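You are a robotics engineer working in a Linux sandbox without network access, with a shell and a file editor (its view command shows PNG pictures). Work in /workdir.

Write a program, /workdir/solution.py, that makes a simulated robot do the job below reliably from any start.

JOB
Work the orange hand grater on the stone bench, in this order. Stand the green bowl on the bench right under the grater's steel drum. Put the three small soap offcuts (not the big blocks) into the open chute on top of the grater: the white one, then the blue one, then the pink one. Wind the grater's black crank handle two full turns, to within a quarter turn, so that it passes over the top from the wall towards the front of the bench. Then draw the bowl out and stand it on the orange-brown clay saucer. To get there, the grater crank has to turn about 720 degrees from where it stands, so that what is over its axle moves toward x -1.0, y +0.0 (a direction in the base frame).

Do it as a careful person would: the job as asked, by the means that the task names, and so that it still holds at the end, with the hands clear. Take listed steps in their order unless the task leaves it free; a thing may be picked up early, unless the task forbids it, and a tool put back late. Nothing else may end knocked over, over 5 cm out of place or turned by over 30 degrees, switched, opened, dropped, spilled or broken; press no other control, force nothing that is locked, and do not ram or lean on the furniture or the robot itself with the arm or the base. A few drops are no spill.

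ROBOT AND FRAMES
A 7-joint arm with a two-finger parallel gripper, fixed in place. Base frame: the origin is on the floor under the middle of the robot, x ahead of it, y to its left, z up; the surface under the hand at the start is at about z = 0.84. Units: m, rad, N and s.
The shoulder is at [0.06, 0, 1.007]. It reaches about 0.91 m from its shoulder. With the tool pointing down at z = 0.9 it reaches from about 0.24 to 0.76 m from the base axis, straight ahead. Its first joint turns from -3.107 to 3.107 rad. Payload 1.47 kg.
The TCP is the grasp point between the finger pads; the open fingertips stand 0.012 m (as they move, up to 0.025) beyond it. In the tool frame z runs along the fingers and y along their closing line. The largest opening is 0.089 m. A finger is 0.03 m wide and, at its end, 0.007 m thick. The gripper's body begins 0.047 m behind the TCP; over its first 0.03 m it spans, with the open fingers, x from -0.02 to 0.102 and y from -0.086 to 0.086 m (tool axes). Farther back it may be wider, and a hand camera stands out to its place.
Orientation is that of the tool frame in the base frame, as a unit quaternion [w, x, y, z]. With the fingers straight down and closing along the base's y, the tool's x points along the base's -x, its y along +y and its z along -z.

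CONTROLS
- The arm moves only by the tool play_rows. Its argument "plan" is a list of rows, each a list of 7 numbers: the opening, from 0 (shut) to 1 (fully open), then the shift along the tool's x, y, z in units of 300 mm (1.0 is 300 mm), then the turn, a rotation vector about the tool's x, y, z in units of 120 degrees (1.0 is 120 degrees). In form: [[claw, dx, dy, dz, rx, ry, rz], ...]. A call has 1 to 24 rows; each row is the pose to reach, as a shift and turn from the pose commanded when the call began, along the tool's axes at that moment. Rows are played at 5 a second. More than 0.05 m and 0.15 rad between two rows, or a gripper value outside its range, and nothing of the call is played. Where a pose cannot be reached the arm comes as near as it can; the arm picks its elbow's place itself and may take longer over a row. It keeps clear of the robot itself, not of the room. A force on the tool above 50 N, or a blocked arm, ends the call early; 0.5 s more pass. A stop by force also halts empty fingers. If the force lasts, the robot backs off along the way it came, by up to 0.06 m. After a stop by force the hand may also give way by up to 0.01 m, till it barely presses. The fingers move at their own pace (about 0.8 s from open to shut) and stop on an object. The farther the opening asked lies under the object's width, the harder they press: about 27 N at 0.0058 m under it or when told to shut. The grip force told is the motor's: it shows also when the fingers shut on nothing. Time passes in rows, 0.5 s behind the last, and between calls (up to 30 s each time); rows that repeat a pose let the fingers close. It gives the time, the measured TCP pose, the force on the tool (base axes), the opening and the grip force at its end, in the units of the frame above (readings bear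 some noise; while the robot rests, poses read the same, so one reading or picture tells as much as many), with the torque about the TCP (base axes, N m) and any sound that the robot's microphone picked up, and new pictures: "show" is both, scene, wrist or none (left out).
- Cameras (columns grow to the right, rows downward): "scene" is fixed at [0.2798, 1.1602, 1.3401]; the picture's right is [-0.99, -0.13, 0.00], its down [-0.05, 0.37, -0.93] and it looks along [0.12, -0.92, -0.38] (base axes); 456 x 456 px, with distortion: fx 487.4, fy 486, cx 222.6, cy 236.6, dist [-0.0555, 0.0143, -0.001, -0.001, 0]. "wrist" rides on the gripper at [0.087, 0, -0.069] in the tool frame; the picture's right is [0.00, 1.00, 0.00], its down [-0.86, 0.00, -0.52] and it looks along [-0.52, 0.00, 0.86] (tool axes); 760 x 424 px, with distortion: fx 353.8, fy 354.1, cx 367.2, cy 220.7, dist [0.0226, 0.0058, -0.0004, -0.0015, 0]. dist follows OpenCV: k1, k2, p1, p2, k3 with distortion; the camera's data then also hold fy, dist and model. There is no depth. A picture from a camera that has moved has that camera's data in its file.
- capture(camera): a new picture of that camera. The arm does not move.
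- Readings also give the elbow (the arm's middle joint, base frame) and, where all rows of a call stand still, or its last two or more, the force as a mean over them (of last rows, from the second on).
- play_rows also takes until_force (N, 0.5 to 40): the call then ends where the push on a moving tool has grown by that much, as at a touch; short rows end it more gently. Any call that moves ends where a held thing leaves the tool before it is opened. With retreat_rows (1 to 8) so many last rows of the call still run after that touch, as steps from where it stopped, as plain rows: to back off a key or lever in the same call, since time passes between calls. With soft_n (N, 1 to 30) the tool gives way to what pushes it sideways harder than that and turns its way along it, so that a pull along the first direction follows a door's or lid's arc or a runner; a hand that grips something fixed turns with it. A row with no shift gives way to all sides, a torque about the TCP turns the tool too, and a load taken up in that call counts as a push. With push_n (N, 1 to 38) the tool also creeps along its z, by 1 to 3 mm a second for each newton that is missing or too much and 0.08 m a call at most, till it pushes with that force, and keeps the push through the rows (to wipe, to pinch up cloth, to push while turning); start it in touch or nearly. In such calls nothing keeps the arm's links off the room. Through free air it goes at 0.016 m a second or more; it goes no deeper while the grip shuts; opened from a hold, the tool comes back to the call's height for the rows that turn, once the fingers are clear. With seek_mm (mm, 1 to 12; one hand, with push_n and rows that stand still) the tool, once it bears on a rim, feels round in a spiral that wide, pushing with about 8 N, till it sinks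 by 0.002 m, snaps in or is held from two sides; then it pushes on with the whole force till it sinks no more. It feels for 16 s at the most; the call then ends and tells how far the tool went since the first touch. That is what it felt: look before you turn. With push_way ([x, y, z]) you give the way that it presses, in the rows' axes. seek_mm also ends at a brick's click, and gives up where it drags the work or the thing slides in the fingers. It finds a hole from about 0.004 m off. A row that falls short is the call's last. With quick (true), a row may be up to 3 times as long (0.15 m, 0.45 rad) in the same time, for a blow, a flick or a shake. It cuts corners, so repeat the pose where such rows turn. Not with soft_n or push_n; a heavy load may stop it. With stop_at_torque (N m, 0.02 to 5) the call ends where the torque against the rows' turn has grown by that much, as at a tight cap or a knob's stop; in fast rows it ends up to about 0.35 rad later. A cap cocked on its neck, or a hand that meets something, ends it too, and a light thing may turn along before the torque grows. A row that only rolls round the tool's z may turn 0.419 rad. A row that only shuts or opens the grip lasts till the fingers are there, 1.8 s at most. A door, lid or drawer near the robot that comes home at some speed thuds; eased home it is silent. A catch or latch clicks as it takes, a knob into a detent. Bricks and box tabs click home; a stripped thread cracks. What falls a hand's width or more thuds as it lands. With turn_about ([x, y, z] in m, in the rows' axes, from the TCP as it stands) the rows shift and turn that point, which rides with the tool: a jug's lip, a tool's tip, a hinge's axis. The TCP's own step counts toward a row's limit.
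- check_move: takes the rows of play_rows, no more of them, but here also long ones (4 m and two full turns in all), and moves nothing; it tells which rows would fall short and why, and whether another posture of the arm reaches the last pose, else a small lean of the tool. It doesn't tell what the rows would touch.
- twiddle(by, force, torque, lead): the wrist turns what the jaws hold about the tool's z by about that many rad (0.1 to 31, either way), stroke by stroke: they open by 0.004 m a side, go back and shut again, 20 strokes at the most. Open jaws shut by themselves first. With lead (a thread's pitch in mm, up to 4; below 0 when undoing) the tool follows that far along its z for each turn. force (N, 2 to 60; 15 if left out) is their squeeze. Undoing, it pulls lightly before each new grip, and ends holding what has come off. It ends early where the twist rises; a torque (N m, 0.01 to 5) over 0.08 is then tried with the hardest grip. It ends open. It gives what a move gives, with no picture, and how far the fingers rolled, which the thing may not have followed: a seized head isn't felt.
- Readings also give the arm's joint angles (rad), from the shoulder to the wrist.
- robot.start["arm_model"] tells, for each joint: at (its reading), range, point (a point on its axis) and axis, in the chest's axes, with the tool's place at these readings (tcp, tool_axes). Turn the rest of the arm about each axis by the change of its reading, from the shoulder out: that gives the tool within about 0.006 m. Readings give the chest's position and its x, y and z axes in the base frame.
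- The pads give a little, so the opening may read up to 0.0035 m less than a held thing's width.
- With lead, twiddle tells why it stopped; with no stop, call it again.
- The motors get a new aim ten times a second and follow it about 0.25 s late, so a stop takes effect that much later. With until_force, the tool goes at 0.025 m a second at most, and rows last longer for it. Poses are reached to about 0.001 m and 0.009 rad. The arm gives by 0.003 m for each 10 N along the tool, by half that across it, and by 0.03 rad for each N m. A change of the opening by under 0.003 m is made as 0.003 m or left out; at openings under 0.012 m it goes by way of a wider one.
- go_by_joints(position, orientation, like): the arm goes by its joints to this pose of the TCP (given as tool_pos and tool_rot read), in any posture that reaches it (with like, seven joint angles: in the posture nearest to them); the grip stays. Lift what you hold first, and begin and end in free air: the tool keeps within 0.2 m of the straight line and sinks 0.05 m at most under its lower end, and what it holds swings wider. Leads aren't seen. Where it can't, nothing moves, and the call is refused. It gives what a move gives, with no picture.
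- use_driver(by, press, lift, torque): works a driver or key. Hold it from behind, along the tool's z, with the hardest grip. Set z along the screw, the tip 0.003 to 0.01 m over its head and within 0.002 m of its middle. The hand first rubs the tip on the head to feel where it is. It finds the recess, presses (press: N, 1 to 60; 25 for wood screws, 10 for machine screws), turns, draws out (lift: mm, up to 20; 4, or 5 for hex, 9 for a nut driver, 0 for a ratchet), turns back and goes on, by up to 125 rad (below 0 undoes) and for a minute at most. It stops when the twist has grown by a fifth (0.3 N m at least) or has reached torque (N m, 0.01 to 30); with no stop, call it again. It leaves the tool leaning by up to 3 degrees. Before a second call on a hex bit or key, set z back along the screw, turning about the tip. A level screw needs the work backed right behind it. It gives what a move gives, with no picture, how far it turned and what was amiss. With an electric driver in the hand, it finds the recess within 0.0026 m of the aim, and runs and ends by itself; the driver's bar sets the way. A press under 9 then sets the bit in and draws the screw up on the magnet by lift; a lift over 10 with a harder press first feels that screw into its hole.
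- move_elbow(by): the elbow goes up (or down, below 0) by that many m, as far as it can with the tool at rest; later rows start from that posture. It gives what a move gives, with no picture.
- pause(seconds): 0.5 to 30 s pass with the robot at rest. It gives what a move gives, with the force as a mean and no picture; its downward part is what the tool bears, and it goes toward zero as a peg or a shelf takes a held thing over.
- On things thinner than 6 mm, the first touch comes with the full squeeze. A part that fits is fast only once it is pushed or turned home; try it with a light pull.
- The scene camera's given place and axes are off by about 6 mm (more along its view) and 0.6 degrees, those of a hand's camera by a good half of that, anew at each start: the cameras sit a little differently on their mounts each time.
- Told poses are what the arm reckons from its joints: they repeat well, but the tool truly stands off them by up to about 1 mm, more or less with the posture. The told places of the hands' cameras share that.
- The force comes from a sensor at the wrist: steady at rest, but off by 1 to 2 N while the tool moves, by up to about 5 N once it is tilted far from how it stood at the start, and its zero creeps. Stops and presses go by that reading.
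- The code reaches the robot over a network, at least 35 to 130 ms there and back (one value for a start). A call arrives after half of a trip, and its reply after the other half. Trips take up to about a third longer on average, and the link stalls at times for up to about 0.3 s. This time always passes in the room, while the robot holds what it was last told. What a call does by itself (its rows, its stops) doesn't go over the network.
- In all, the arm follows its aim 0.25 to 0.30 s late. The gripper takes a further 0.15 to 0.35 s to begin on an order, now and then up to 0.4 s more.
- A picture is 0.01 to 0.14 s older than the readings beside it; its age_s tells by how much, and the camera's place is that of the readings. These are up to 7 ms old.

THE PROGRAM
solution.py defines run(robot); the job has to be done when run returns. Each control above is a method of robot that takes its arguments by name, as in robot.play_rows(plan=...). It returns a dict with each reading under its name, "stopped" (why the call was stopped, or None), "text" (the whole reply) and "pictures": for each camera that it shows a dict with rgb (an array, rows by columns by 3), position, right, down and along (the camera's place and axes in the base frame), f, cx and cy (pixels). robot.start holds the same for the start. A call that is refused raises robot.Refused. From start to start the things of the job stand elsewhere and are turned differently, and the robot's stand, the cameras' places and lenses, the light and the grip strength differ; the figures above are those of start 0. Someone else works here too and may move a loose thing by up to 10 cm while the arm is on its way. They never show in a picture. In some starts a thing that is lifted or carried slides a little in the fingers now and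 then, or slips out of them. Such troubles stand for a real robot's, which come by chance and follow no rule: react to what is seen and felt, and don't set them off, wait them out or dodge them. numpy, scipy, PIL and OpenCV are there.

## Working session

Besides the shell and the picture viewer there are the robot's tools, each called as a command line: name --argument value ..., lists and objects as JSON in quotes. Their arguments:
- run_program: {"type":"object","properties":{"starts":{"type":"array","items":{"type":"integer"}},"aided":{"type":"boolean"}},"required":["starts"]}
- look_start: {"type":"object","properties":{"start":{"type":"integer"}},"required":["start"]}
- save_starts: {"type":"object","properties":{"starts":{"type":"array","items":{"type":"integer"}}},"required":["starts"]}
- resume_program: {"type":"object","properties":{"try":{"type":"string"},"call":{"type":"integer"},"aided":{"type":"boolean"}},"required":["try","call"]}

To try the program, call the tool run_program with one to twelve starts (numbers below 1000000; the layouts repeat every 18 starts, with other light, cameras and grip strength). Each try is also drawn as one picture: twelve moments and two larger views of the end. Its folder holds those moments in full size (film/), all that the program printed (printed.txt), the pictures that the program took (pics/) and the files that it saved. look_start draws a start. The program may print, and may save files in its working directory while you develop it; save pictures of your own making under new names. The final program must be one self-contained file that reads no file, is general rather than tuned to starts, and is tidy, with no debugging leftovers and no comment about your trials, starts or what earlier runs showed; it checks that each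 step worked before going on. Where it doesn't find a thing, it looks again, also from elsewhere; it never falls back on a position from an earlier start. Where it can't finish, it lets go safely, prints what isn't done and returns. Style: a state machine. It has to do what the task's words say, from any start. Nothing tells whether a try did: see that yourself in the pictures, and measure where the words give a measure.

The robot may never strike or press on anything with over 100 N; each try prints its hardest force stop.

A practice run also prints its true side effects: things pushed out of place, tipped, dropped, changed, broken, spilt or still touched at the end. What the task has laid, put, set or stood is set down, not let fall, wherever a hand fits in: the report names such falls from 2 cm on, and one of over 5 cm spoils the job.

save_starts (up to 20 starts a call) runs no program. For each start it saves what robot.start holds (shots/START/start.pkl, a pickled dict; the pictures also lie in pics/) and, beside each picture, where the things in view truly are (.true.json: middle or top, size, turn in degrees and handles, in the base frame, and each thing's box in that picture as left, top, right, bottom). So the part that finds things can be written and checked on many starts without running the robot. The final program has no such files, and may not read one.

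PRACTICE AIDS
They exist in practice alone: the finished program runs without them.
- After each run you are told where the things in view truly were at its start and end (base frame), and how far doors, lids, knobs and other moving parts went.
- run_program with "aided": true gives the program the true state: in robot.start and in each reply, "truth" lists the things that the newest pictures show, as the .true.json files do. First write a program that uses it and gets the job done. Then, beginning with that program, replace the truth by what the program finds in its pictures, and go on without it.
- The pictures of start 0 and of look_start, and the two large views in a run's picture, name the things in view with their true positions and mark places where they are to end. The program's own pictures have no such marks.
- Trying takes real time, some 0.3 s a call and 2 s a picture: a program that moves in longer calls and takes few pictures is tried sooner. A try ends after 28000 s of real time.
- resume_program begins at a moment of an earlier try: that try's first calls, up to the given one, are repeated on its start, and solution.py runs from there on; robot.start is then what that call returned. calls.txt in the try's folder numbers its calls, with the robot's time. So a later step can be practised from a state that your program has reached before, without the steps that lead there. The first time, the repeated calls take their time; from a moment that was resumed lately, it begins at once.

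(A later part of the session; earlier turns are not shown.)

```bash
cd /workdir && cat src/3_arm.py src/4_vision.py
```

```text
# ---------------------------------------------------------------------------- moving

class Trouble(Exception):
    """A step didn't work; the state machine decides what to do next."""


class OutOfReach(Trouble):
    """No grasp on a thing leaves room for the hand."""

    def __init__(self, name):
        super().__init__(f"the hand doesn't fit round the {name}")


class Arm:
    """Plays poses on the robot and keeps its latest readings."""

    ROWS_PER_CALL = 24
    SHORT = "the arm fell short"

    def __init__(self, robot):
        self.robot = robot
        self.reading = robot.start
        self.kinematics = Kinematics(robot.start)
        self.opening = FULL_OPENING
        azimuth = self.kinematics.azimuth(self.reading["tool_pos"])
        self.pose = self.measured(azimuth - self.joints[6])

    @property
    def joints(self):
        return np.array(self.reading["joint angles"])

    @property
    def width(self):
        return self.reading["opening"]

    def measured(self, near_yaw):
        w, x, y, z = self.reading["tool_rot"]
        turn = Rotation.from_quat([x, y, z, w]) * Rotation.from_rotvec([np.pi, 0, 0])
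        yaw, lean, pitch = turn.as_euler("ZXY")
        return np.r_[self.reading["tool_pos"], near_yaw + wrap(yaw - near_yaw), -pitch, lean]

    def play(self, poses, loaded=False, **options):
        """Plays one call; returns why it stopped, or None. Under a load the arm gives, so the
        next rows then count from the last pose asked instead of the measured one."""
        tool = axes(self.pose)
        plan = [[self.opening / FULL_OPENING, *(pose[:3] - self.pose[:3]) @ tool / 0.3,
                 *Rotation.from_matrix(tool.T @ axes(pose)).as_rotvec() / rad(120)]
                for pose in poses]
        self.reading = self.robot.play_rows(plan=np.array(plan).tolist(), **options)
        self.pose = self.measured((self.pose[3] + poses[-1][3]) / 2)
        if self.reading["stopped"]:
            return self.reading["stopped"]
        if np.linalg.norm(self.pose[:3] - poses[-1][:3]) > (0.02 if loaded else 0.012) or \
                np.abs(self.pose[3:] - poses[-1][3:]).max() > (0.08 if loaded else 0.06):
            return self.SHORT
        if loaded:
            self.pose = poses[-1]
        return None

    def move(self, *waypoints, step=0.04, turn=0.13, pivot=np.zeros(3), **options):
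        """Goes through the waypoints; returns why it stopped short, or None."""
        poses = between(self.pose, waypoints, step, turn, pivot)
        while poses:
            count = 1
            while count < min(len(poses), self.ROWS_PER_CALL) and \
                    np.abs(poses[count][3:] - self.pose[3:]).sum() < 2.6:
                count += 1
            part, poses = poses[:count], poses[count:]
            if stopped := self.play(part, **options):
                return stopped
            if poses:
                poses = between(self.pose, poses[:1], 0.048, 0.145) + poses[1:]
        return None

    def go(self, *waypoints, **options):
        """A move that is expected to meet nothing."""
        if stopped := self.move(*waypoints, **options):
            raise Trouble(stopped)

    def grip(self, opening):
        self.opening = opening
        self.play([self.pose] * 2, loaded=True)

    def take_posture(self, pose, joints):
        """Goes to a pose by the joints; tells whether the arm could."""
        x, y, z, w = Rotation.from_matrix(axes(pose)).as_quat().tolist()
        try:
            self.reading = self.robot.go_by_joints(position=pose[:3].tolist(),
                                                   orientation=[w, x, y, z], like=joints.tolist())
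        except self.robot.Refused:
            return False
        self.pose = self.measured(pose[3])
        return True


# ---------------------------------------------------------------------------- seeing

# Hue and half its range in degrees; least and most saturation.
COLOURS = {
    "orange": (25, 8, 0.6, 1.0),
    "clay": (18, 8, 0.48, 0.8),
    "pink": (11, 14, 0.18, 0.52),
    "red": (0, 9, 0.55, 1.0),
    "green": (120, 15, 0.5, 1.0),
    "lime": (88, 15, 0.3, 0.8),
    "blue": (218, 18, 0.45, 1.0),
    "white": (0, 180, 0.0, 0.17),
    "black": (0, 180, 0.0, 1.0),
}
VESSEL_COLOURS = ("green", "red")  # what these enclose, such as flakes, counts with them
NO_OBSTACLES = np.zeros((0, 8))


def colour_cast(rgb):
    """A camera's tint, from the nearly grey parts of a picture."""
    pixels = rgb.reshape(-1, 3).astype(np.float32)
    top = pixels.max(axis=1)
    grey = pixels[(top > 50) & (top < 240) & (pixels.min(axis=1) > 0.65 * top)]
    if not len(grey):
        return np.ones(3, np.float32)
    return np.median(grey / grey.mean(axis=1, keepdims=True), axis=0)


def sample(image, pixels):
    return map_coordinates(image, [pixels[..., 1], pixels[..., 0]], order=1, mode="nearest")


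class View:
    """A picture and its camera. `mount` is how the camera is shifted and turned off its told
    place, in its own axes."""

    def __init__(self, picture, cast, mount=np.zeros(6)):
        self.rgb = cv2.GaussianBlur(picture["rgb"].astype(np.float32), (0, 0), 0.6) / (255 * cast)
        self.hue = cv2.cvtColor(self.rgb, cv2.COLOR_RGB2HSV)[..., 0]
        self.saturation = np.ptp(self.rgb, axis=2) / (self.rgb.max(axis=2) + 0.02)
        self.told_place = np.array(picture["position"])
        self.told_axes = Rotation.from_matrix(
            np.column_stack([picture[name] for name in ("right", "down", "along")])).as_matrix()
        self.focal = np.array([picture["f"], picture.get("fy", picture["f"])])
        self.centre = np.array([picture["cx"], picture["cy"]])
        self.distortion = picture.get("dist", [0] * 5)
        self.mount = mount
        self.free = np.ones(self.hue.shape, np.uint8)
        self.features = {}

    def project(self, points):
        """Pixels of base points; those behind the camera land far outside the picture."""
        local = (points - self.told_place) @ self.told_axes - self.mount[:3]
        local = local @ cv2.Rodrigues(self.mount[3:])[0]
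        x, y = (local[..., i] / np.maximum(local[..., 2], 1e-6) for i in (0, 1))
        k1, k2, p1, p2, k3 = self.distortion
        r2 = np.minimum(x * x + y * y, 2.0)
        bend = 1 + r2 * (k1 + r2 * (k2 + r2 * k3))
        xc, yc = np.clip(x, -2, 2), np.clip(y, -2, 2)
        bent = np.stack([x * bend + 2 * p1 * xc * yc + p2 * (r2 + 2 * xc * xc),
                         y * bend + 2 * p2 * xc * yc + p1 * (r2 + 2 * yc * yc)], axis=-1)
        return np.clip(bent * self.focal + self.centre, -1e4, 1e4)

    def hide(self, points):
        """Leaves out the part of the picture that a convex body covers."""
        hull = cv2.convexHull(self.project(points).astype(np.int32))
        cv2.fillConvexPoly(self.free, hull, 0)
        cv2.polylines(self.free, [hull], True, 0, 5)

    def hide_fingers(self, pose, opening):
        for side in (-1, 1):
            corners = [(x, side * (opening / 2 + y), z) for x in (-0.015, 0.015)
                       for z, thickness in ((fingertip(opening), 0.01), (-0.005, 0.016),
                                            (-0.045, 0.03))
                       for y in (0, thickness)]
            self.hide(corners @ axes(pose).T + pose[:3])

    def sees(self, points, obstacles=NO_OBSTACLES):
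        column, row = np.moveaxis(self.project(points).round().astype(int), -1, 0)
        rows, columns = self.free.shape
        seen = (row >= 3) & (row < rows - 3) & (column >= 3) & (column < columns - 3)
        seen &= self.free[np.clip(row, 0, rows - 1), np.clip(column, 0, columns - 1)] > 0
        if len(obstacles) and len(points):
            sights = points + np.linspace(0.1, 0.95, 40)[:, None, None] ** 2 \
                * (self.told_place - points)
            seen &= gaps(obstacles, sights.reshape(-1, 3)).reshape(40, -1).min(axis=0) > 0
        return seen

    def feature(self, colour):
        """A picture in which things of this colour stand out by about 1."""
        if colour not in self.features:
            hue, spread, least, _ = COLOURS[colour]
            if colour == "white":
                feature = np.log(self.rgb.min(axis=2) + 0.05) / 0.3
            elif colour == "black":
                feature = -np.log(self.rgb.max(axis=2) + 0.1)
            else:
                off = np.abs((self.hue - hue + 180) % 360 - 180)
                feature = np.clip(1 - (off - spread) / 5, 0, 1) \
                    * np.clip(self.saturation / (least + 0.08), 0, 1)
            if colour in VESSEL_COLOURS:
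                feature = np.maximum(feature, binary_erosion(binary_fill_holes(feature > 0.5)))
            self.features[colour] = feature
        return self.features[colour]

    def shows(self, points, colour):
        """Which of these points have the colour."""
        hue, spread, least, most = COLOURS[colour]
        column, row = self.project(points).round().astype(int).T
        at = np.clip(row, 0, self.hue.shape[0] - 1), np.clip(column, 0, self.hue.shape[1] - 1)
        if colour in VESSEL_COLOURS:
            return self.feature(colour)[at] > 0.7
        bright = self.rgb[at].max(axis=1)
        return (np.abs((self.hue[at] - hue + 180) % 360 - 180) <= spread + 2) \
            & (self.saturation[at] >= 0.75 * least) & (self.saturation[at] <= most) \
            & (bright < 0.3 if colour == "black" else bright > 0.1)

    def outline(self, thing, count=64):
        """Points of the thing's own frame that lie on its outline, with the outward normals."""
        corners = thing.shape.points
        pixels = self.project(thing.to_base(corners))
        ring = cv2.convexHull(pixels.astype(np.float32), returnPoints=False).ravel()
        ring = np.r_[ring, ring[0]]
        sides = np.diff(pixels[ring], axis=0)
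        lengths = np.linalg.norm(sides, axis=1) + 1e-9
        along = np.r_[0, np.cumsum(lengths)]
        at = (np.arange(count) + 0.5) / count * along[-1]
        points = np.column_stack([np.interp(at, along, values) for values in corners[ring].T])
        normals = (sides / lengths[:, None])[np.searchsorted(along, at) - 1] @ [[0, -1], [1, 0]]
        return points, normals

    def edges(self, thing, colour, reach, obstacles=NO_OBSTACLES):
        """For the outline's points that are in sight: the points, their normals, the pixels of
        the colour's edge within `reach` metres, and that edge's strength."""
        points, normals = self.outline(thing)
        seen = self.sees(thing.to_base(points), obstacles)
        pixels, points, normals = self.project(thing.to_base(points))[seen], points[seen], \
            normals[seen]
        span = max(1.5, reach * self.focal[0] / np.linalg.norm(thing.origin - self.told_place))
        offsets = np.linspace(-span, span, 33)
        inside, outside = (
            sum(sample(self.feature(colour), pixels[:, None] + normals[:, None]
                       * (offsets + side * depth)[:, None]) for depth in (1, 2, 3)) / 3
            for side in (-1, 1))
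        steps = inside - outside
        best = np.argmax(steps * (1 - 0.3 * (offsets / span) ** 2), axis=1)
        return points, normals, pixels + normals * offsets[best, None], \
            steps[np.arange(len(best)), best]

    def rate(self, thing, colour, obstacles=NO_OBSTACLES):
        """From 0 to 1, how well the picture bears the thing out."""
        points, _, _, steps = self.edges(thing, colour, 0.0018, obstacles)
        middle = np.array([0, 0, thing.shape.height / 2])
        inner = thing.to_base(np.vstack([middle + share * (points - middle)
                                         for share in (0.3, 0.6, 0.85)]))
        inner = inner[self.sees(inner, obstacles)]
        if len(points) < 12:
            return 0.0
        coloured = (self.shows(inner, colour).sum() + 4) / (len(inner) + 4)
        support = np.clip(steps / 0.5, 0, 1)
        weakest = np.convolve(np.r_[support, support], np.ones(10) / 10, "valid").min()
        return (0.6 * support.mean() + 0.4 * weakest) * coloured ** 0.5 \
            * min(1.0, 0.45 + len(points) / 110)

    def fit(self, thing, colour, obstacles=NO_OBSTACLES, reaches=(0.014, 0.008, 0.004, 0.0025)):
        """Shifts and turns the thing until its outline lies on the colour's edges."""
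        for reach in reaches:
            points, normals, found, steps = self.edges(thing, colour, reach, obstacles)
            if (steps > 0.2).sum() < 12:
                return replace(thing, score=0.0)
            scale = np.linalg.norm(thing.origin - self.told_place) / self.focal[0]

            def moved(change):
                return replace(thing, origin=thing.origin + np.r_[change[:2], 0],
                               yaw=thing.yaw + change[2] / thing.shape.half[0])

            def misfit(change):
                pixels = self.project(moved(change).to_base(points))
                return scale * ((pixels - found) * normals).sum(axis=1)

            change, base = np.zeros(3), misfit(np.zeros(3))
            slopes = np.column_stack([(misfit(1e-4 * way) - base) / 1e-4 for way in np.eye(3)])
            for _ in range(4):
                weights = np.clip(steps / 0.5, 0, 1) ** 2 \
                    / (1 + ((base + slopes @ change) / (0.4 * reach)) ** 2)
                change = -np.linalg.solve((slopes.T * weights) @ slopes + 0.2 * np.eye(3),
                                          (slopes.T * weights) @ base)
            thing = moved(change)
        return replace(thing, score=self.rate(thing, colour, obstacles))

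    def search(self, shape, colour, floor, area, obstacles=NO_OBSTACLES):
        """The best fit of a shape that stands on `floor` within an area (u, u, v, v) of it."""
        cell = shape.half[1] / 5
        margin = 2 * shape.half[0]
        u, v = np.meshgrid(np.arange(area[0] - margin, area[1] + margin, cell),
                           np.arange(area[2] - margin, area[3] + margin, cell), indexing="ij")
        grid = floor.to_base(np.stack([u, v, np.full(u.shape, 0.7 * shape.height)], axis=-1))
        seen = self.sees(grid)
        plan = sample(self.feature(colour), self.project(grid))
        plan = cv2.GaussianBlur(np.where(seen, plan, np.quantile(plan, 0.1)), (0, 0), 0.7)
        radii = np.linspace(1.2 * shape.half[1], 1.7 * shape.half[0], 5) / cell
        surround = np.sort([
            np.min([np.roll(plan, np.round(radius * heading(angle)[:2]).astype(int), (0, 1))
                    for radius in radii], axis=0) for angle in np.arange(10) * np.pi / 5], axis=0)
        blobs = cv2.GaussianBlur(cv2.blur(plan, (5, 5)) - surround[-3:].mean(axis=0), (0, 0), 1.5)
        peaks = seen & (blobs == cv2.dilate(blobs, np.ones((9, 9)))) & (blobs > 0.1) \
            & (u > area[0]) & (u < area[1]) & (v > area[2]) & (v < area[3])
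        centres = grid[peaks][np.argsort(-blobs[peaks])]
        centres = centres[self.sees(centres, obstacles)]
        best = Thing(floor.origin, 0.0, shape, 0.0)
        for centre in centres[:10]:
            turns = [0.0] if shape.is_round else np.arange(8) * np.pi / 8
            guesses = [Thing(np.r_[centre[:2], floor.origin[2]], yaw, shape) for yaw in turns]
            guesses.sort(key=lambda thing: -np.clip(self.edges(thing, colour, cell)[3], 0, 1).sum())
            best = max(best, *(self.fit(guess, colour, obstacles) for guess in guesses[:2]),
                       key=lambda thing: thing.score)
        return best


def grater_marks():
    """Points of the grater's frame that look orange from most sides, and points that don't."""
    skin = [(0.15, 0, h) for h in (0.04, 0.08, 0.12, 0.16, 0.2)]
    skin += [(u, v, 0.005) for u in (0.085, 0.2) for v in (-0.055, 0.055)]
    skin += [(u, 0, 0.235) for u in (0.075, 0.1, 0.125, 0.15)]
    skin += [(u, v, 0.268) for u in (-0.039, 0.039) for v in np.linspace(-0.055, 0.055, 5)]
    skin += [(u, v, 0.268) for u in (-0.013, 0.013) for v in (-0.055, 0.055)]
    around = [(u, 0, h) for u in (-0.04, 0.02, 0.07) for h in (0.06, 0.11)]
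    around += [(0.02, v, 0) for v in (-0.06, 0.06)] + [(0.14, v, 0) for v in (-0.13, 0.13)]
    around += [(-0.065, v, 0.25) for v in (-0.04, 0, 0.04)]
    around += [(u, v, 0.274) for u in (-0.03, 0.03) for v in (-0.075, 0.075)]
    return np.array(skin), np.array(around)


def spot_grater(views, shoulder):
    """Roughly where the grater stands, as a Thing with a score; it faces the robot."""
    skin, around = grater_marks()

    def rate(places, yaw):
        scores = []
        for view in views:
            means = []
            for points in (skin, around):
                points = places[:, None] + points @ about_z(yaw).T
                seen = view.sees(points)
                orange = (sample(view.feature("orange"), view.project(points)) * seen).sum(axis=1)
                means.append((orange + 0.3 * (~seen).sum(axis=1)) / seen.shape[1])
            scores.append(means[0] - 0.6 * means[1])
        return np.mean(scores, axis=0)

    def best_of(x, y, yaws):
        places = np.stack([*np.meshgrid(x, y), np.full((len(y), len(x)), BENCH_Z)], -1)
        places = places.reshape(-1, 3)
        offset = places[:, :2] - shoulder[:2]
        distance = np.linalg.norm(offset, axis=1)
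        best = Thing(places[0], 0.0, CHUTE, -1.0)
        for yaw in yaws:
            likely = places[(offset @ heading(yaw)[:2] > 0.6 * distance)
                            & (distance > 0.35) & (distance < 0.85)]
            if len(likely) and (scores := rate(likely, yaw)).max() > best.score:
                best = Thing(likely[scores.argmax()], yaw, CHUTE, scores.max())
        return best

    wide, near = np.arange(-0.9, 0.95, 0.02), np.arange(-0.04, 0.041, 0.005)
    rough = best_of(wide, wide, rad(np.arange(-180, 180, 7.5)))
    return best_of(rough.origin[0] + near, rough.origin[1] + near,
                   rough.yaw + rad(np.arange(-15, 16, 2.5)))


def measure_grater(views, grater):
    """Fits the chute's outline in several hand pictures, together with the camera's mount."""
    doubt = np.array([0.05, 0.05, 0.001, 0.3, 0.0025, 0.0025, 0.004] + [rad(0.25)] * 3)
    values = np.r_[np.zeros(2), grater.origin[2] - BENCH_Z, 0, views[0].mount]

    def apply(values):
        for view in views:
            view.mount = values[4:]
        return Thing(np.r_[grater.origin[:2], BENCH_Z] + values[:3], grater.yaw + values[3], CHUTE)

    def misfit(values):
        chute = apply(values)
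        pixels = np.concatenate([
            ((view.project(chute.to_base(points)) - found) * normals).sum(axis=1)[steps > 0.5]
            for view, (points, normals, found, steps) in zip(views, edges)])
        return np.r_[0.5 * np.sign(pixels) * np.sqrt(np.log1p((pixels / blur) ** 2)) * blur,
                     values / doubt]

    for reach, blur in ((0.03, 10), (0.016, 6), (0.008, 3), (0.004, 1.5), (0.003, 1)):
        edges = [view.edges(apply(values), "orange", reach) for view in views]
        if sum((steps > 0.5).sum() for *_, steps in edges) < 20:
            return replace(grater, score=0.0), values[4:]
        values = least_squares(misfit, values, x_scale=doubt, max_nfev=20).x
    chute = apply(values)
    steps = np.concatenate([view.edges(chute, "orange", 0.0015)[3] for view in views])
    return replace(chute, score=(steps > 0.5).sum() / (64 * len(views))), values[4:]


def measure_crank(views, room):
    """The crank's angle, or None where the pictures don't show its handle."""
    obstacles = room.obstacles(without=["handle"])

    def rate(angle):
        points = np.array([room.on_handle(angle, v) for v in np.linspace(-0.14, -0.095, 6)])
        return np.mean([view.sees(points, obstacles) & view.shows(points, "black")
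                        for view in views])

    def sharpness(angle):
        return sum(np.clip(view.edges(room.handle(angle), "black", 0.002, obstacles)[3], 0, 1).sum()
                   for view in views)

    angles = rad(np.arange(-180, 180, 3))
    shares = np.array([rate(angle) for angle in angles])
    if shares.max() < 0.3:
        return None
    angle = max(angles[shares >= 0.8 * shares.max()], key=sharpness)
    return max(angle + rad(np.arange(-3, 3.1, 1)), key=sharpness)


def place_in_chute(view, grater, name):
    """Where along the drum an even patch of an offcut's colour lies, or None. The bare drum
    is uneven with its holes."""
    colour, shape = KINDS[name]
    u, v = np.meshgrid(*(np.arange(-half, half, 0.001) for half in CHUTE_INNER))
    points = grater.to_base(np.c_[u.ravel(), v.ravel(), np.full(u.size, DRUM_TOP + shape.height)])
    coloured = (view.sees(points) & view.shows(points, colour)).reshape(u.shape)
    bright = sample(view.rgb.max(axis=2), view.project(points)).reshape(u.shape)
    patch = {"size": (17, 29), "mode": "constant"}
    even = (uniform_filter(coloured.astype(float), **patch) > 0.9) \
        & (minimum_filter(bright, **patch) > 0.72 * uniform_filter(bright, **patch))
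    return v[even].mean() if even.sum() >= 10 else None


class Eyes:
    """Takes the pictures and keeps the room's list of things up to date."""

    SURE = 0.68

    def __init__(self, robot, arm, room):
        self.robot, self.arm, self.room = robot, arm, room
        self.casts = {camera: colour_cast(picture["rgb"])
                      for camera, picture in robot.start["pictures"].items()}
        self.mount = np.zeros(6)
        self.tumbled = set()

    def scene_view(self):
        return View(self.robot.capture(camera="scene")["pictures"]["scene"], self.casts["scene"])

    def hand_view(self):
        picture = self.robot.capture(camera="wrist")["pictures"]["wrist"]
        view = View(picture, self.casts["wrist"], self.mount)
        view.hide_fingers(self.arm.pose, self.arm.width)
        return view

    def find(self, view, name, height=0.0):
        """The thing as this view shows it, standing so high over the bench; or None."""
        colour, shape = KINDS[name]
        shapes = [shape]
        if name in OFFCUTS and name in self.tumbled:
            shapes += [bar_shape(OFFCUT_LENGTH, shape.height, OFFCUT_WIDTH),
                       bar_shape(OFFCUT_WIDTH, shape.height, OFFCUT_LENGTH)]
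        floor, obstacles = self.room.grater.at_height(height), self.room.obstacles([name])
        fits = [view.search(shape, colour, floor, WORK_AREA, obstacles) for shape in shapes]
        if name in self.room.things:
            fits.append(view.fit(self.room.things[name], colour, obstacles))
        thing = max(fits, key=lambda fit: fit.score)
        return thing if thing.score >= (0.5 if "cup" in name else self.SURE) else None

    def find_saucer(self, view, foot):
        """Finds the saucer anew while the bowl, with its foot there, may hide most of it."""
        obstacles = self.room.obstacles(["bowl", "saucer"])
        bowl = view.fit(Thing(foot, 0.0, KINDS["bowl"][1]), "green", obstacles)
        view.hide(bowl.to_base(bowl.shape.points))
        saucer = max(view.search(KINDS["saucer"][1], "clay", self.room.grater, WORK_AREA, obstacles),
                     view.fit(self.room.things["saucer"], "clay", obstacles),
                     key=lambda fit: fit.score)
        if saucer.score < 0.45:
            return None
        self.room.things["saucer"] = saucer
        return saucer

    def scan(self, view, names):
        """Notes what the view shows of these things, unless they were seen much better in a
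        place that this view doesn't refute."""
        for name in names:
            thing, known = self.find(view, name), self.room.things.get(name)
            if thing is None:
                continue
            if known is None or thing.score > known.score - 0.15 or \
                    thing.distance_to(known.origin) > 0.02 and view.sees(
                        known.origin[None], self.room.obstacles([name])).all():
                self.room.things[name] = thing
```

```bash
cd /workdir && cat src/5_hands.py
```

```text
# ---------------------------------------------------------------------------- handling

@dataclass(frozen=True)
class Grasp:
    """A way to hold a thing: the tool's `point` lies at `offset` from the thing's foot, in axes
    that turn with the hand's yaw, and the thing is turned by `twist` against that yaw."""
    point: tuple
    offset: tuple
    pitch: float
    lean: float
    width: float
    opening: float
    twist: float = 0.0

    def pose(self, foot, yaw):
        return pose_with(self.point, foot + about_z(yaw) @ self.offset, yaw, self.pitch, self.lean)

    def foot(self):
        """The thing's foot in the tool frame."""
        pose = self.pose(np.zeros(3), 0.0)
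        return -pose[:3] @ axes(pose)

    def load(self, shape):
        return load_balls(Thing(np.zeros(3), self.twist, shape), self.pose(np.zeros(3), 0.0))


def rim_grasps(grater):
    """(penalty, grasp, yaw) round the bowl's rim; those on the bench's front side are best.
    Fingers that lean more than its wall tilt the bowl a little, but need less headroom."""
    for side, turn, extra in itertools.product((1, -1), range(-180, 180, 15), (0, 5, 10)):
        grasp = Grasp((0, 0, 0.003), (0, side * 0.0705, 0.061), 0.0,
                      -side * (BOWL_WALL_LEAN + rad(extra)), 0.006, 0.027)
        yield 3e-5 * abs(turn) + 0.0015 * extra, grasp, grater.yaw + side * np.pi / 2 + rad(turn)


def bar_grasps(bar, grater, depth, for_chute):
    """(penalty, grasp, yaw) for an offcut, with the fingers' lowest corners at most `depth` under
    its top. Closing squares it up. Upright fingers hold it best, with their whole width; for the
    chute only these will do, across its width and a little ahead of its middle."""
    holds = [(0, 0.004)] if for_chute else \
        [(0, 0), *itertools.product((12, 25, 40, 55, 65, -20, -35), (0, -0.012))]
    for across, (pitch, ahead), slant, margin, back in itertools.product(
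            (1,) if for_chute else (1, 0), holds, (0, -18, 18, -32, 32), (0.024, 0.012), (0, 1)):
        width, length = 2 * bar.shape.half[across], 2 * bar.shape.half[1 - across]
        if (not across or ahead < 0) and abs(slant) > 20:
            continue
        penalty = 3e-4 * abs(pitch) + 2e-4 * abs(slant) + 0.3 * (0.024 - margin) \
            + 0.004 * (1 - across) + 0.5 * abs(ahead)
        way, pitch, slant = np.copysign(1, pitch), rad(pitch), rad(slant)
        corner = way * (ahead - FINGER_HALF_WIDTH * np.cos(pitch)) + 0.016 * np.sin(pitch)
        grasp = Grasp((-way * FINGER_HALF_WIDTH, 0, fingertip(width)),
                      (corner, 0, max(0.0025, bar.shape.height - depth)), pitch, 0.0, width,
                      width * np.cos(slant) + 0.8 * length * abs(np.sin(slant)) + margin,
                      0.0 if across else np.pi / 2)
        yaw = bar.yaw - grasp.twist + back * np.pi + slant
        yield penalty + 0.001 * abs(wrap(yaw - grater.yaw)), grasp, yaw


@dataclass(frozen=True)
class Visit:
    """Where the hand takes or leaves a thing. The empty hand comes and goes along its fingers;
    with the thing it passes through the poses of `door`, listed from the inside out."""
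    grasp: Grasp
    pose: np.ndarray
    door: list


class Hands:
    """Looks for things, picks them up and sets them down."""

    STAND_OFF = 0.09
    LEAST_GAP = 0.002
    TOUCH = 3.0

    def __init__(self, robot):
        self.arm = Arm(robot)
        self.room = Room(self.arm.kinematics)
        self.eyes = Eyes(robot, self.arm, self.room)
        self.on_bench = list(KINDS)
        self.name = self.shape = self.grasp = None

    # Getting about

    def plan(self, pose, obstacles, opening):
        """The room's route from where the arm is, with whatever it holds."""
        if self.grasp is None:
            return self.room.route(self.arm.joints, self.arm.pose, pose, opening, obstacles)
        return self.room.route(self.arm.joints, self.arm.pose, pose, self.grasp.width, obstacles,
                               self.grasp.load(self.shape), self.grasp.foot())

    def reach(self, pose):
        """Goes to a pose if there is a clear way; tells whether there was."""
        pose, obstacles = self.room.unwound(pose), self.room.obstacles()
        gap, waypoints, _ = self.plan(pose, obstacles, self.arm.opening)
        here = self.room.hand_room([self.arm.pose], self.arm.width, obstacles)
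        if gap < min(self.LEAST_GAP, here - 0.002):
            return False
        if self.grasp is None:
            self.arm.go(*waypoints)
        else:
            self.arm.go(*waypoints, step=0.025, turn=0.1, pivot=self.grasp.foot())
            self.check_hold()
        return True

    def travel(self, pose):
        if not (self.reach(pose) or self.grasp is None and self.rest() and self.reach(pose)):
            raise Trouble("there is no clear way")

    def rest(self):
        """Brings the empty hand up and the arm into its easy posture; tells whether it moved."""
        pose, joints = self.room.rest()
        if np.abs(self.arm.joints - joints).max() < 0.3:
            return False
        if not self.reach(pose) and self.arm.pose[2] < BENCH_Z + 0.3:
            return False
        if np.abs(self.arm.joints - joints).max() > 0.3:
            self.arm.take_posture(pose, joints)
        return True

    def set_opening(self, opening):
        if abs(opening - self.arm.opening) > 0.001:
            self.arm.grip(opening)

    # Looking

    def look_from(self, u, v, h, distance, turn, slant):
        """A hand picture of a point in the grater's frame, or None where the arm can't go."""
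        grater = self.room.grater
        pose = viewing_pose(grater.to_base((u, v, h)), distance, grater.yaw + rad(turn), rad(slant))
        try:
            if not self.reach(pose):
                return None
        except Trouble as trouble:
            if str(trouble) != Arm.SHORT:
                raise
        self.set_opening(FULL_OPENING)
        return self.eyes.hand_view()

    def survey(self, names, least=1):
        """Looks over the bench, from more and more places, until these things are found."""
        places = [(-0.24, 0, 0, 0.54, 0, -6), (-0.19, 0.3, 0, 0.42, 25, 12),
                  (-0.17, -0.27, 0, 0.46, -10, 8), (-0.02, 0, 0, 0.36, 0, 32),
                  (-0.12, 0.15, 0, 0.42, 0, -8), (-0.12, -0.2, 0, 0.42, 0, -8),
                  (0.02, 0.13, 0, 0.36, -25, 32), (0.02, -0.13, 0, 0.36, 25, 32),
                  (0.02, -0.33, 0, 0.36, -15, 36), (-0.28, 0.05, 0, 0.33, 70, 0),
                  (-0.25, -0.3, 0, 0.33, -70, 0), (-0.15, 0.45, 0, 0.4, 45, 10),
                  (0.02, 0, 0, 0.34, 0, 42)]
        things = self.room.things
        self.rest()
        for count, place in enumerate(places, 1):
            if view := self.look_from(*place):
                self.eyes.scan(view, self.on_bench)
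            if count >= least and all(name in things and things[name].score > 0.88 - 0.03 * count
                                      for name in names):
                return
        missing = [name for name in names if name not in things]
        self.eyes.tumbled.update(missing)
        if missing:
            raise Trouble(f"the {' and the '.join(missing)} can't be seen")

    def locate(self, name):
        if name not in self.room.things:
            self.survey([name])
        return self.room.things[name]

    def sight(self, name):
        """Finds a thing anew from where the hand is; None if it isn't to be seen from here."""
        known = self.room.things.get(name, self.room.grater)
        view = self.eyes.hand_view()
        thing = self.eyes.find(view, name, known.origin[2] - self.room.grater.origin[2])
        self.room.things.pop(name, None)
        if thing:
            self.room.things[name] = thing
        self.eyes.scan(view, [other for other in self.on_bench if other != name])
        return thing

    # Choosing a grasp

    def doorway(self, pose, grasp, load, obstacles):
        """The best short way out into the open with a load, as poses; or None. The load may
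        start out against something."""
        def room(poses):
            return self.room.hand_room(poses, grasp.width, obstacles, load)

        least, ways = min(0.0, room([pose]) - 0.001), []
        for lift, out, yaw in itertools.product(
                (0.025, 0.04), (0, 0.06, 0.12), (self.room.grater.yaw, pose[3] + np.pi * (pose[4] < 0))):
            door = [raised(pose, 0.015), shifted(raised(pose, lift), -out * heading(yaw))]
            gap, open_space = room(between(door[0], door, 0.008)), room(door[1:])
            if gap > least and open_space > 0:
                ways.append((min(gap, 0.008) + 0.5 * min(open_space, 0.02) - 0.02 * (out + lift), door))
        return max(ways, key=lambda way: way[0])[1] if ways else None

    def choose(self, foot, shape, options, obstacles):
        """The best of the (penalty, grasp, yaw) that leaves room and is in reach; or None."""
        rated = []
        for penalty, grasp, yaw in options:
            pose = self.room.unwound(grasp.pose(foot, yaw))
            line = between(backed(pose, self.STAND_OFF), [pose], 0.01)
            if self.arm.kinematics.can_reach(line[0]) and self.LEAST_GAP <= (
                    gap := self.room.hand_room(line, grasp.opening, obstacles)):
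                rated.append((penalty - min(gap, 0.015), grasp, pose))
        for _, grasp, pose in sorted(rated, key=lambda option: option[0])[:80]:
            door = self.doorway(pose, grasp, grasp.load(shape), obstacles)
            if door is None:
                continue
            way = [backed(pose, self.STAND_OFF), pose, *door]
            way = way if self.grasp is None else way[::-1]
            gap, _, joints = self.plan(way[0], obstacles, grasp.opening)
            if gap >= self.LEAST_GAP and \
                    self.room.arm_room(joints, between(way[0], way[1:]), obstacles)[0] > 0.005:
                return Visit(grasp, pose, door)
        return None

    def choose_grasp(self, name, grasps, extra=(), without=()):
        """A visit that takes a thing, if need be from the easy posture; or None."""
        thing = self.locate(name)
        case = thing.origin, thing.shape, list(grasps(thing)), \
            self.room.obstacles([name, *without], extra)
        return self.choose(*case) or (self.choose(*case) if self.rest() else None)

    # Taking and leaving

    def pick(self, name, grasps):
        """Takes a thing by one of `grasps(thing)`, after a last look from close by."""
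        self.rest()
        self.eyes.scan(self.eyes.hand_view(), self.on_bench)
        for _ in range(5):
            thing = self.locate(name)
            visit = self.choose_grasp(name, grasps)
            if visit is None:
                raise OutOfReach(name)
            grasp = visit.grasp
            if grasp.opening < self.arm.opening:
                self.set_opening(grasp.opening)
            self.travel(backed(visit.pose, self.STAND_OFF))
            self.set_opening(grasp.opening)
            seen = self.sight(name)
            if seen is None or seen.shape != thing.shape:
                continue
            turn = 0.0 if seen.shape.is_round else wrap(2 * (seen.yaw - thing.yaw)) / 2
            pose = grasp.pose(seen.origin, visit.pose[3] + turn)
            if seen.distance_to(thing.origin) < 0.012 and abs(turn) < rad(12) and \
                    self.room.hand_room([pose], grasp.opening, self.room.obstacles([name])) > 0:
                break
        else:
            raise Trouble(f"the {name} isn't where it was seen")

        self.arm.go(backed(pose, 0.045))
        self.arm.go(pose, step=0.004, until_force=2 * self.TOUCH)
        self.arm.grip(0.0)
        del self.room.things[name]
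        if abs(self.arm.width - grasp.width) > 0.0035:
            self.arm.grip(grasp.opening)
            raise Trouble(f"the fingers didn't close on the {name} as they should")
        self.name, self.shape, self.grasp = name, seen.shape, grasp
        self.on_bench.remove(name)
        self.arm.go(*(step + pose - visit.pose for step in visit.door), step=0.012)
        self.check_hold()

    def holds(self):
        return self.grasp is not None and self.arm.width > self.grasp.width - 0.0035

    def check_hold(self):
        if not self.holds():
            raise Trouble(f"the {self.name} slipped out of the fingers")

    def lower(self, pose):
        """Comes down to a pose until something touches; tells how far above it that was."""
        self.arm.move(pose, step=0.002, until_force=self.TOUCH)
        return self.arm.pose[2] - pose[2]

    def let_go(self, opening):
        self.arm.grip(opening)
        self.name = self.shape = self.grasp = None

    def note_on_bench(self, name):
        self.on_bench = [kind for kind in KINDS if kind == name or kind in self.on_bench]

    def note_lost(self, name):
        """It lies somewhere on the bench, maybe on another face."""
        self.note_on_bench(name)
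        self.eyes.tumbled.add(name)

    def visit_for(self, foot, without=()):
        """How to set the held thing down at a place, with as little turning as will do."""
        options = [(2e-5 * abs(turn), self.grasp, self.arm.pose[3] + rad(turn))
                   for turn in range(-180, 180, 15)]
        return self.choose(foot, self.shape, options, self.room.obstacles(without))

    def set_down(self, visit):
        """Sets the held thing down from the outer end of a visit's door, and backs off."""
        name, shape, grasp = self.name, self.shape, self.grasp
        self.arm.go(visit.door[0], step=0.005, until_force=2 * self.TOUCH)
        self.lower(raised(visit.pose, -0.012))
        self.check_hold()
        foot = visit.pose[:3] + axes(visit.pose) @ grasp.foot()
        self.let_go(grasp.opening)
        self.note_on_bench(name)
        self.room.things[name] = Thing(foot, visit.pose[3] + grasp.twist, shape)
        self.arm.go(backed(self.arm.pose, 0.03), step=0.01)
        self.arm.go(backed(visit.pose, self.STAND_OFF))

    def put_aside(self):
        """Sets the held thing down on a free part of the bench, away from the grater."""
        grater = self.room.grater
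        bowl_in_place = Thing(self.room.spot(), 0.0, KINDS["bowl"][1])
        places = grater.to_base([(u, v, 0) for u in np.arange(-0.31, -0.16, 0.02)
                                 for v in np.arange(-0.24, 0.4, 0.02)])
        space = gaps(self.room.obstacles(extra=[bowl_in_place]), places + (0, 0, 0.03)) \
            - self.shape.half[0]
        to_shoulder = np.linalg.norm(places[:, :2] - self.arm.kinematics.shoulder[:2], axis=1)
        to_hand = np.linalg.norm(places[:, :2] - self.arm.pose[:2], axis=1)
        merit = np.minimum(space, 0.075) - 0.5 * np.maximum(0, np.abs(to_shoulder - 0.48) - 0.1) \
            - 0.05 * to_hand + 0.3 * np.minimum(to_hand, 0.05)
        for foot in places[np.argsort(-merit)][:40:4]:
            if visit := self.visit_for(foot):
                self.travel(visit.door[-1])
                self.set_down(visit)
                return
        raise Trouble(f"there is no free place for the {self.name}")

    def get_clear(self):
        """After a trouble: sets down what is held and draws the hand back."""
        if self.grasp is not None:
            self.arm.grip(0.0)
            if self.holds():
                self.arm.move(raised(self.arm.pose, 0.012), step=0.004, until_force=self.TOUCH)
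                self.put_aside()
                return
            self.note_lost(self.name)
            self.let_go(self.grasp.opening)
        if self.arm.opening < self.arm.width - 0.002:
            self.arm.grip(self.arm.width + 0.012)
        obstacles = self.room.obstacles()
        ways = [backed(self.arm.pose, 0.08), raised(self.arm.pose, 0.08)]
        if self.room.grater is not None:
            ways.append(shifted(raised(self.arm.pose, 0.03), -0.08 * heading(self.room.grater.yaw)))
        way = max(ways, key=lambda pose: min(0.005, self.room.hand_room(
            between(self.arm.pose, [pose], 0.01)[1:], self.arm.width, obstacles)))
        self.arm.move(way, step=0.005, until_force=4 * self.TOUCH)
```

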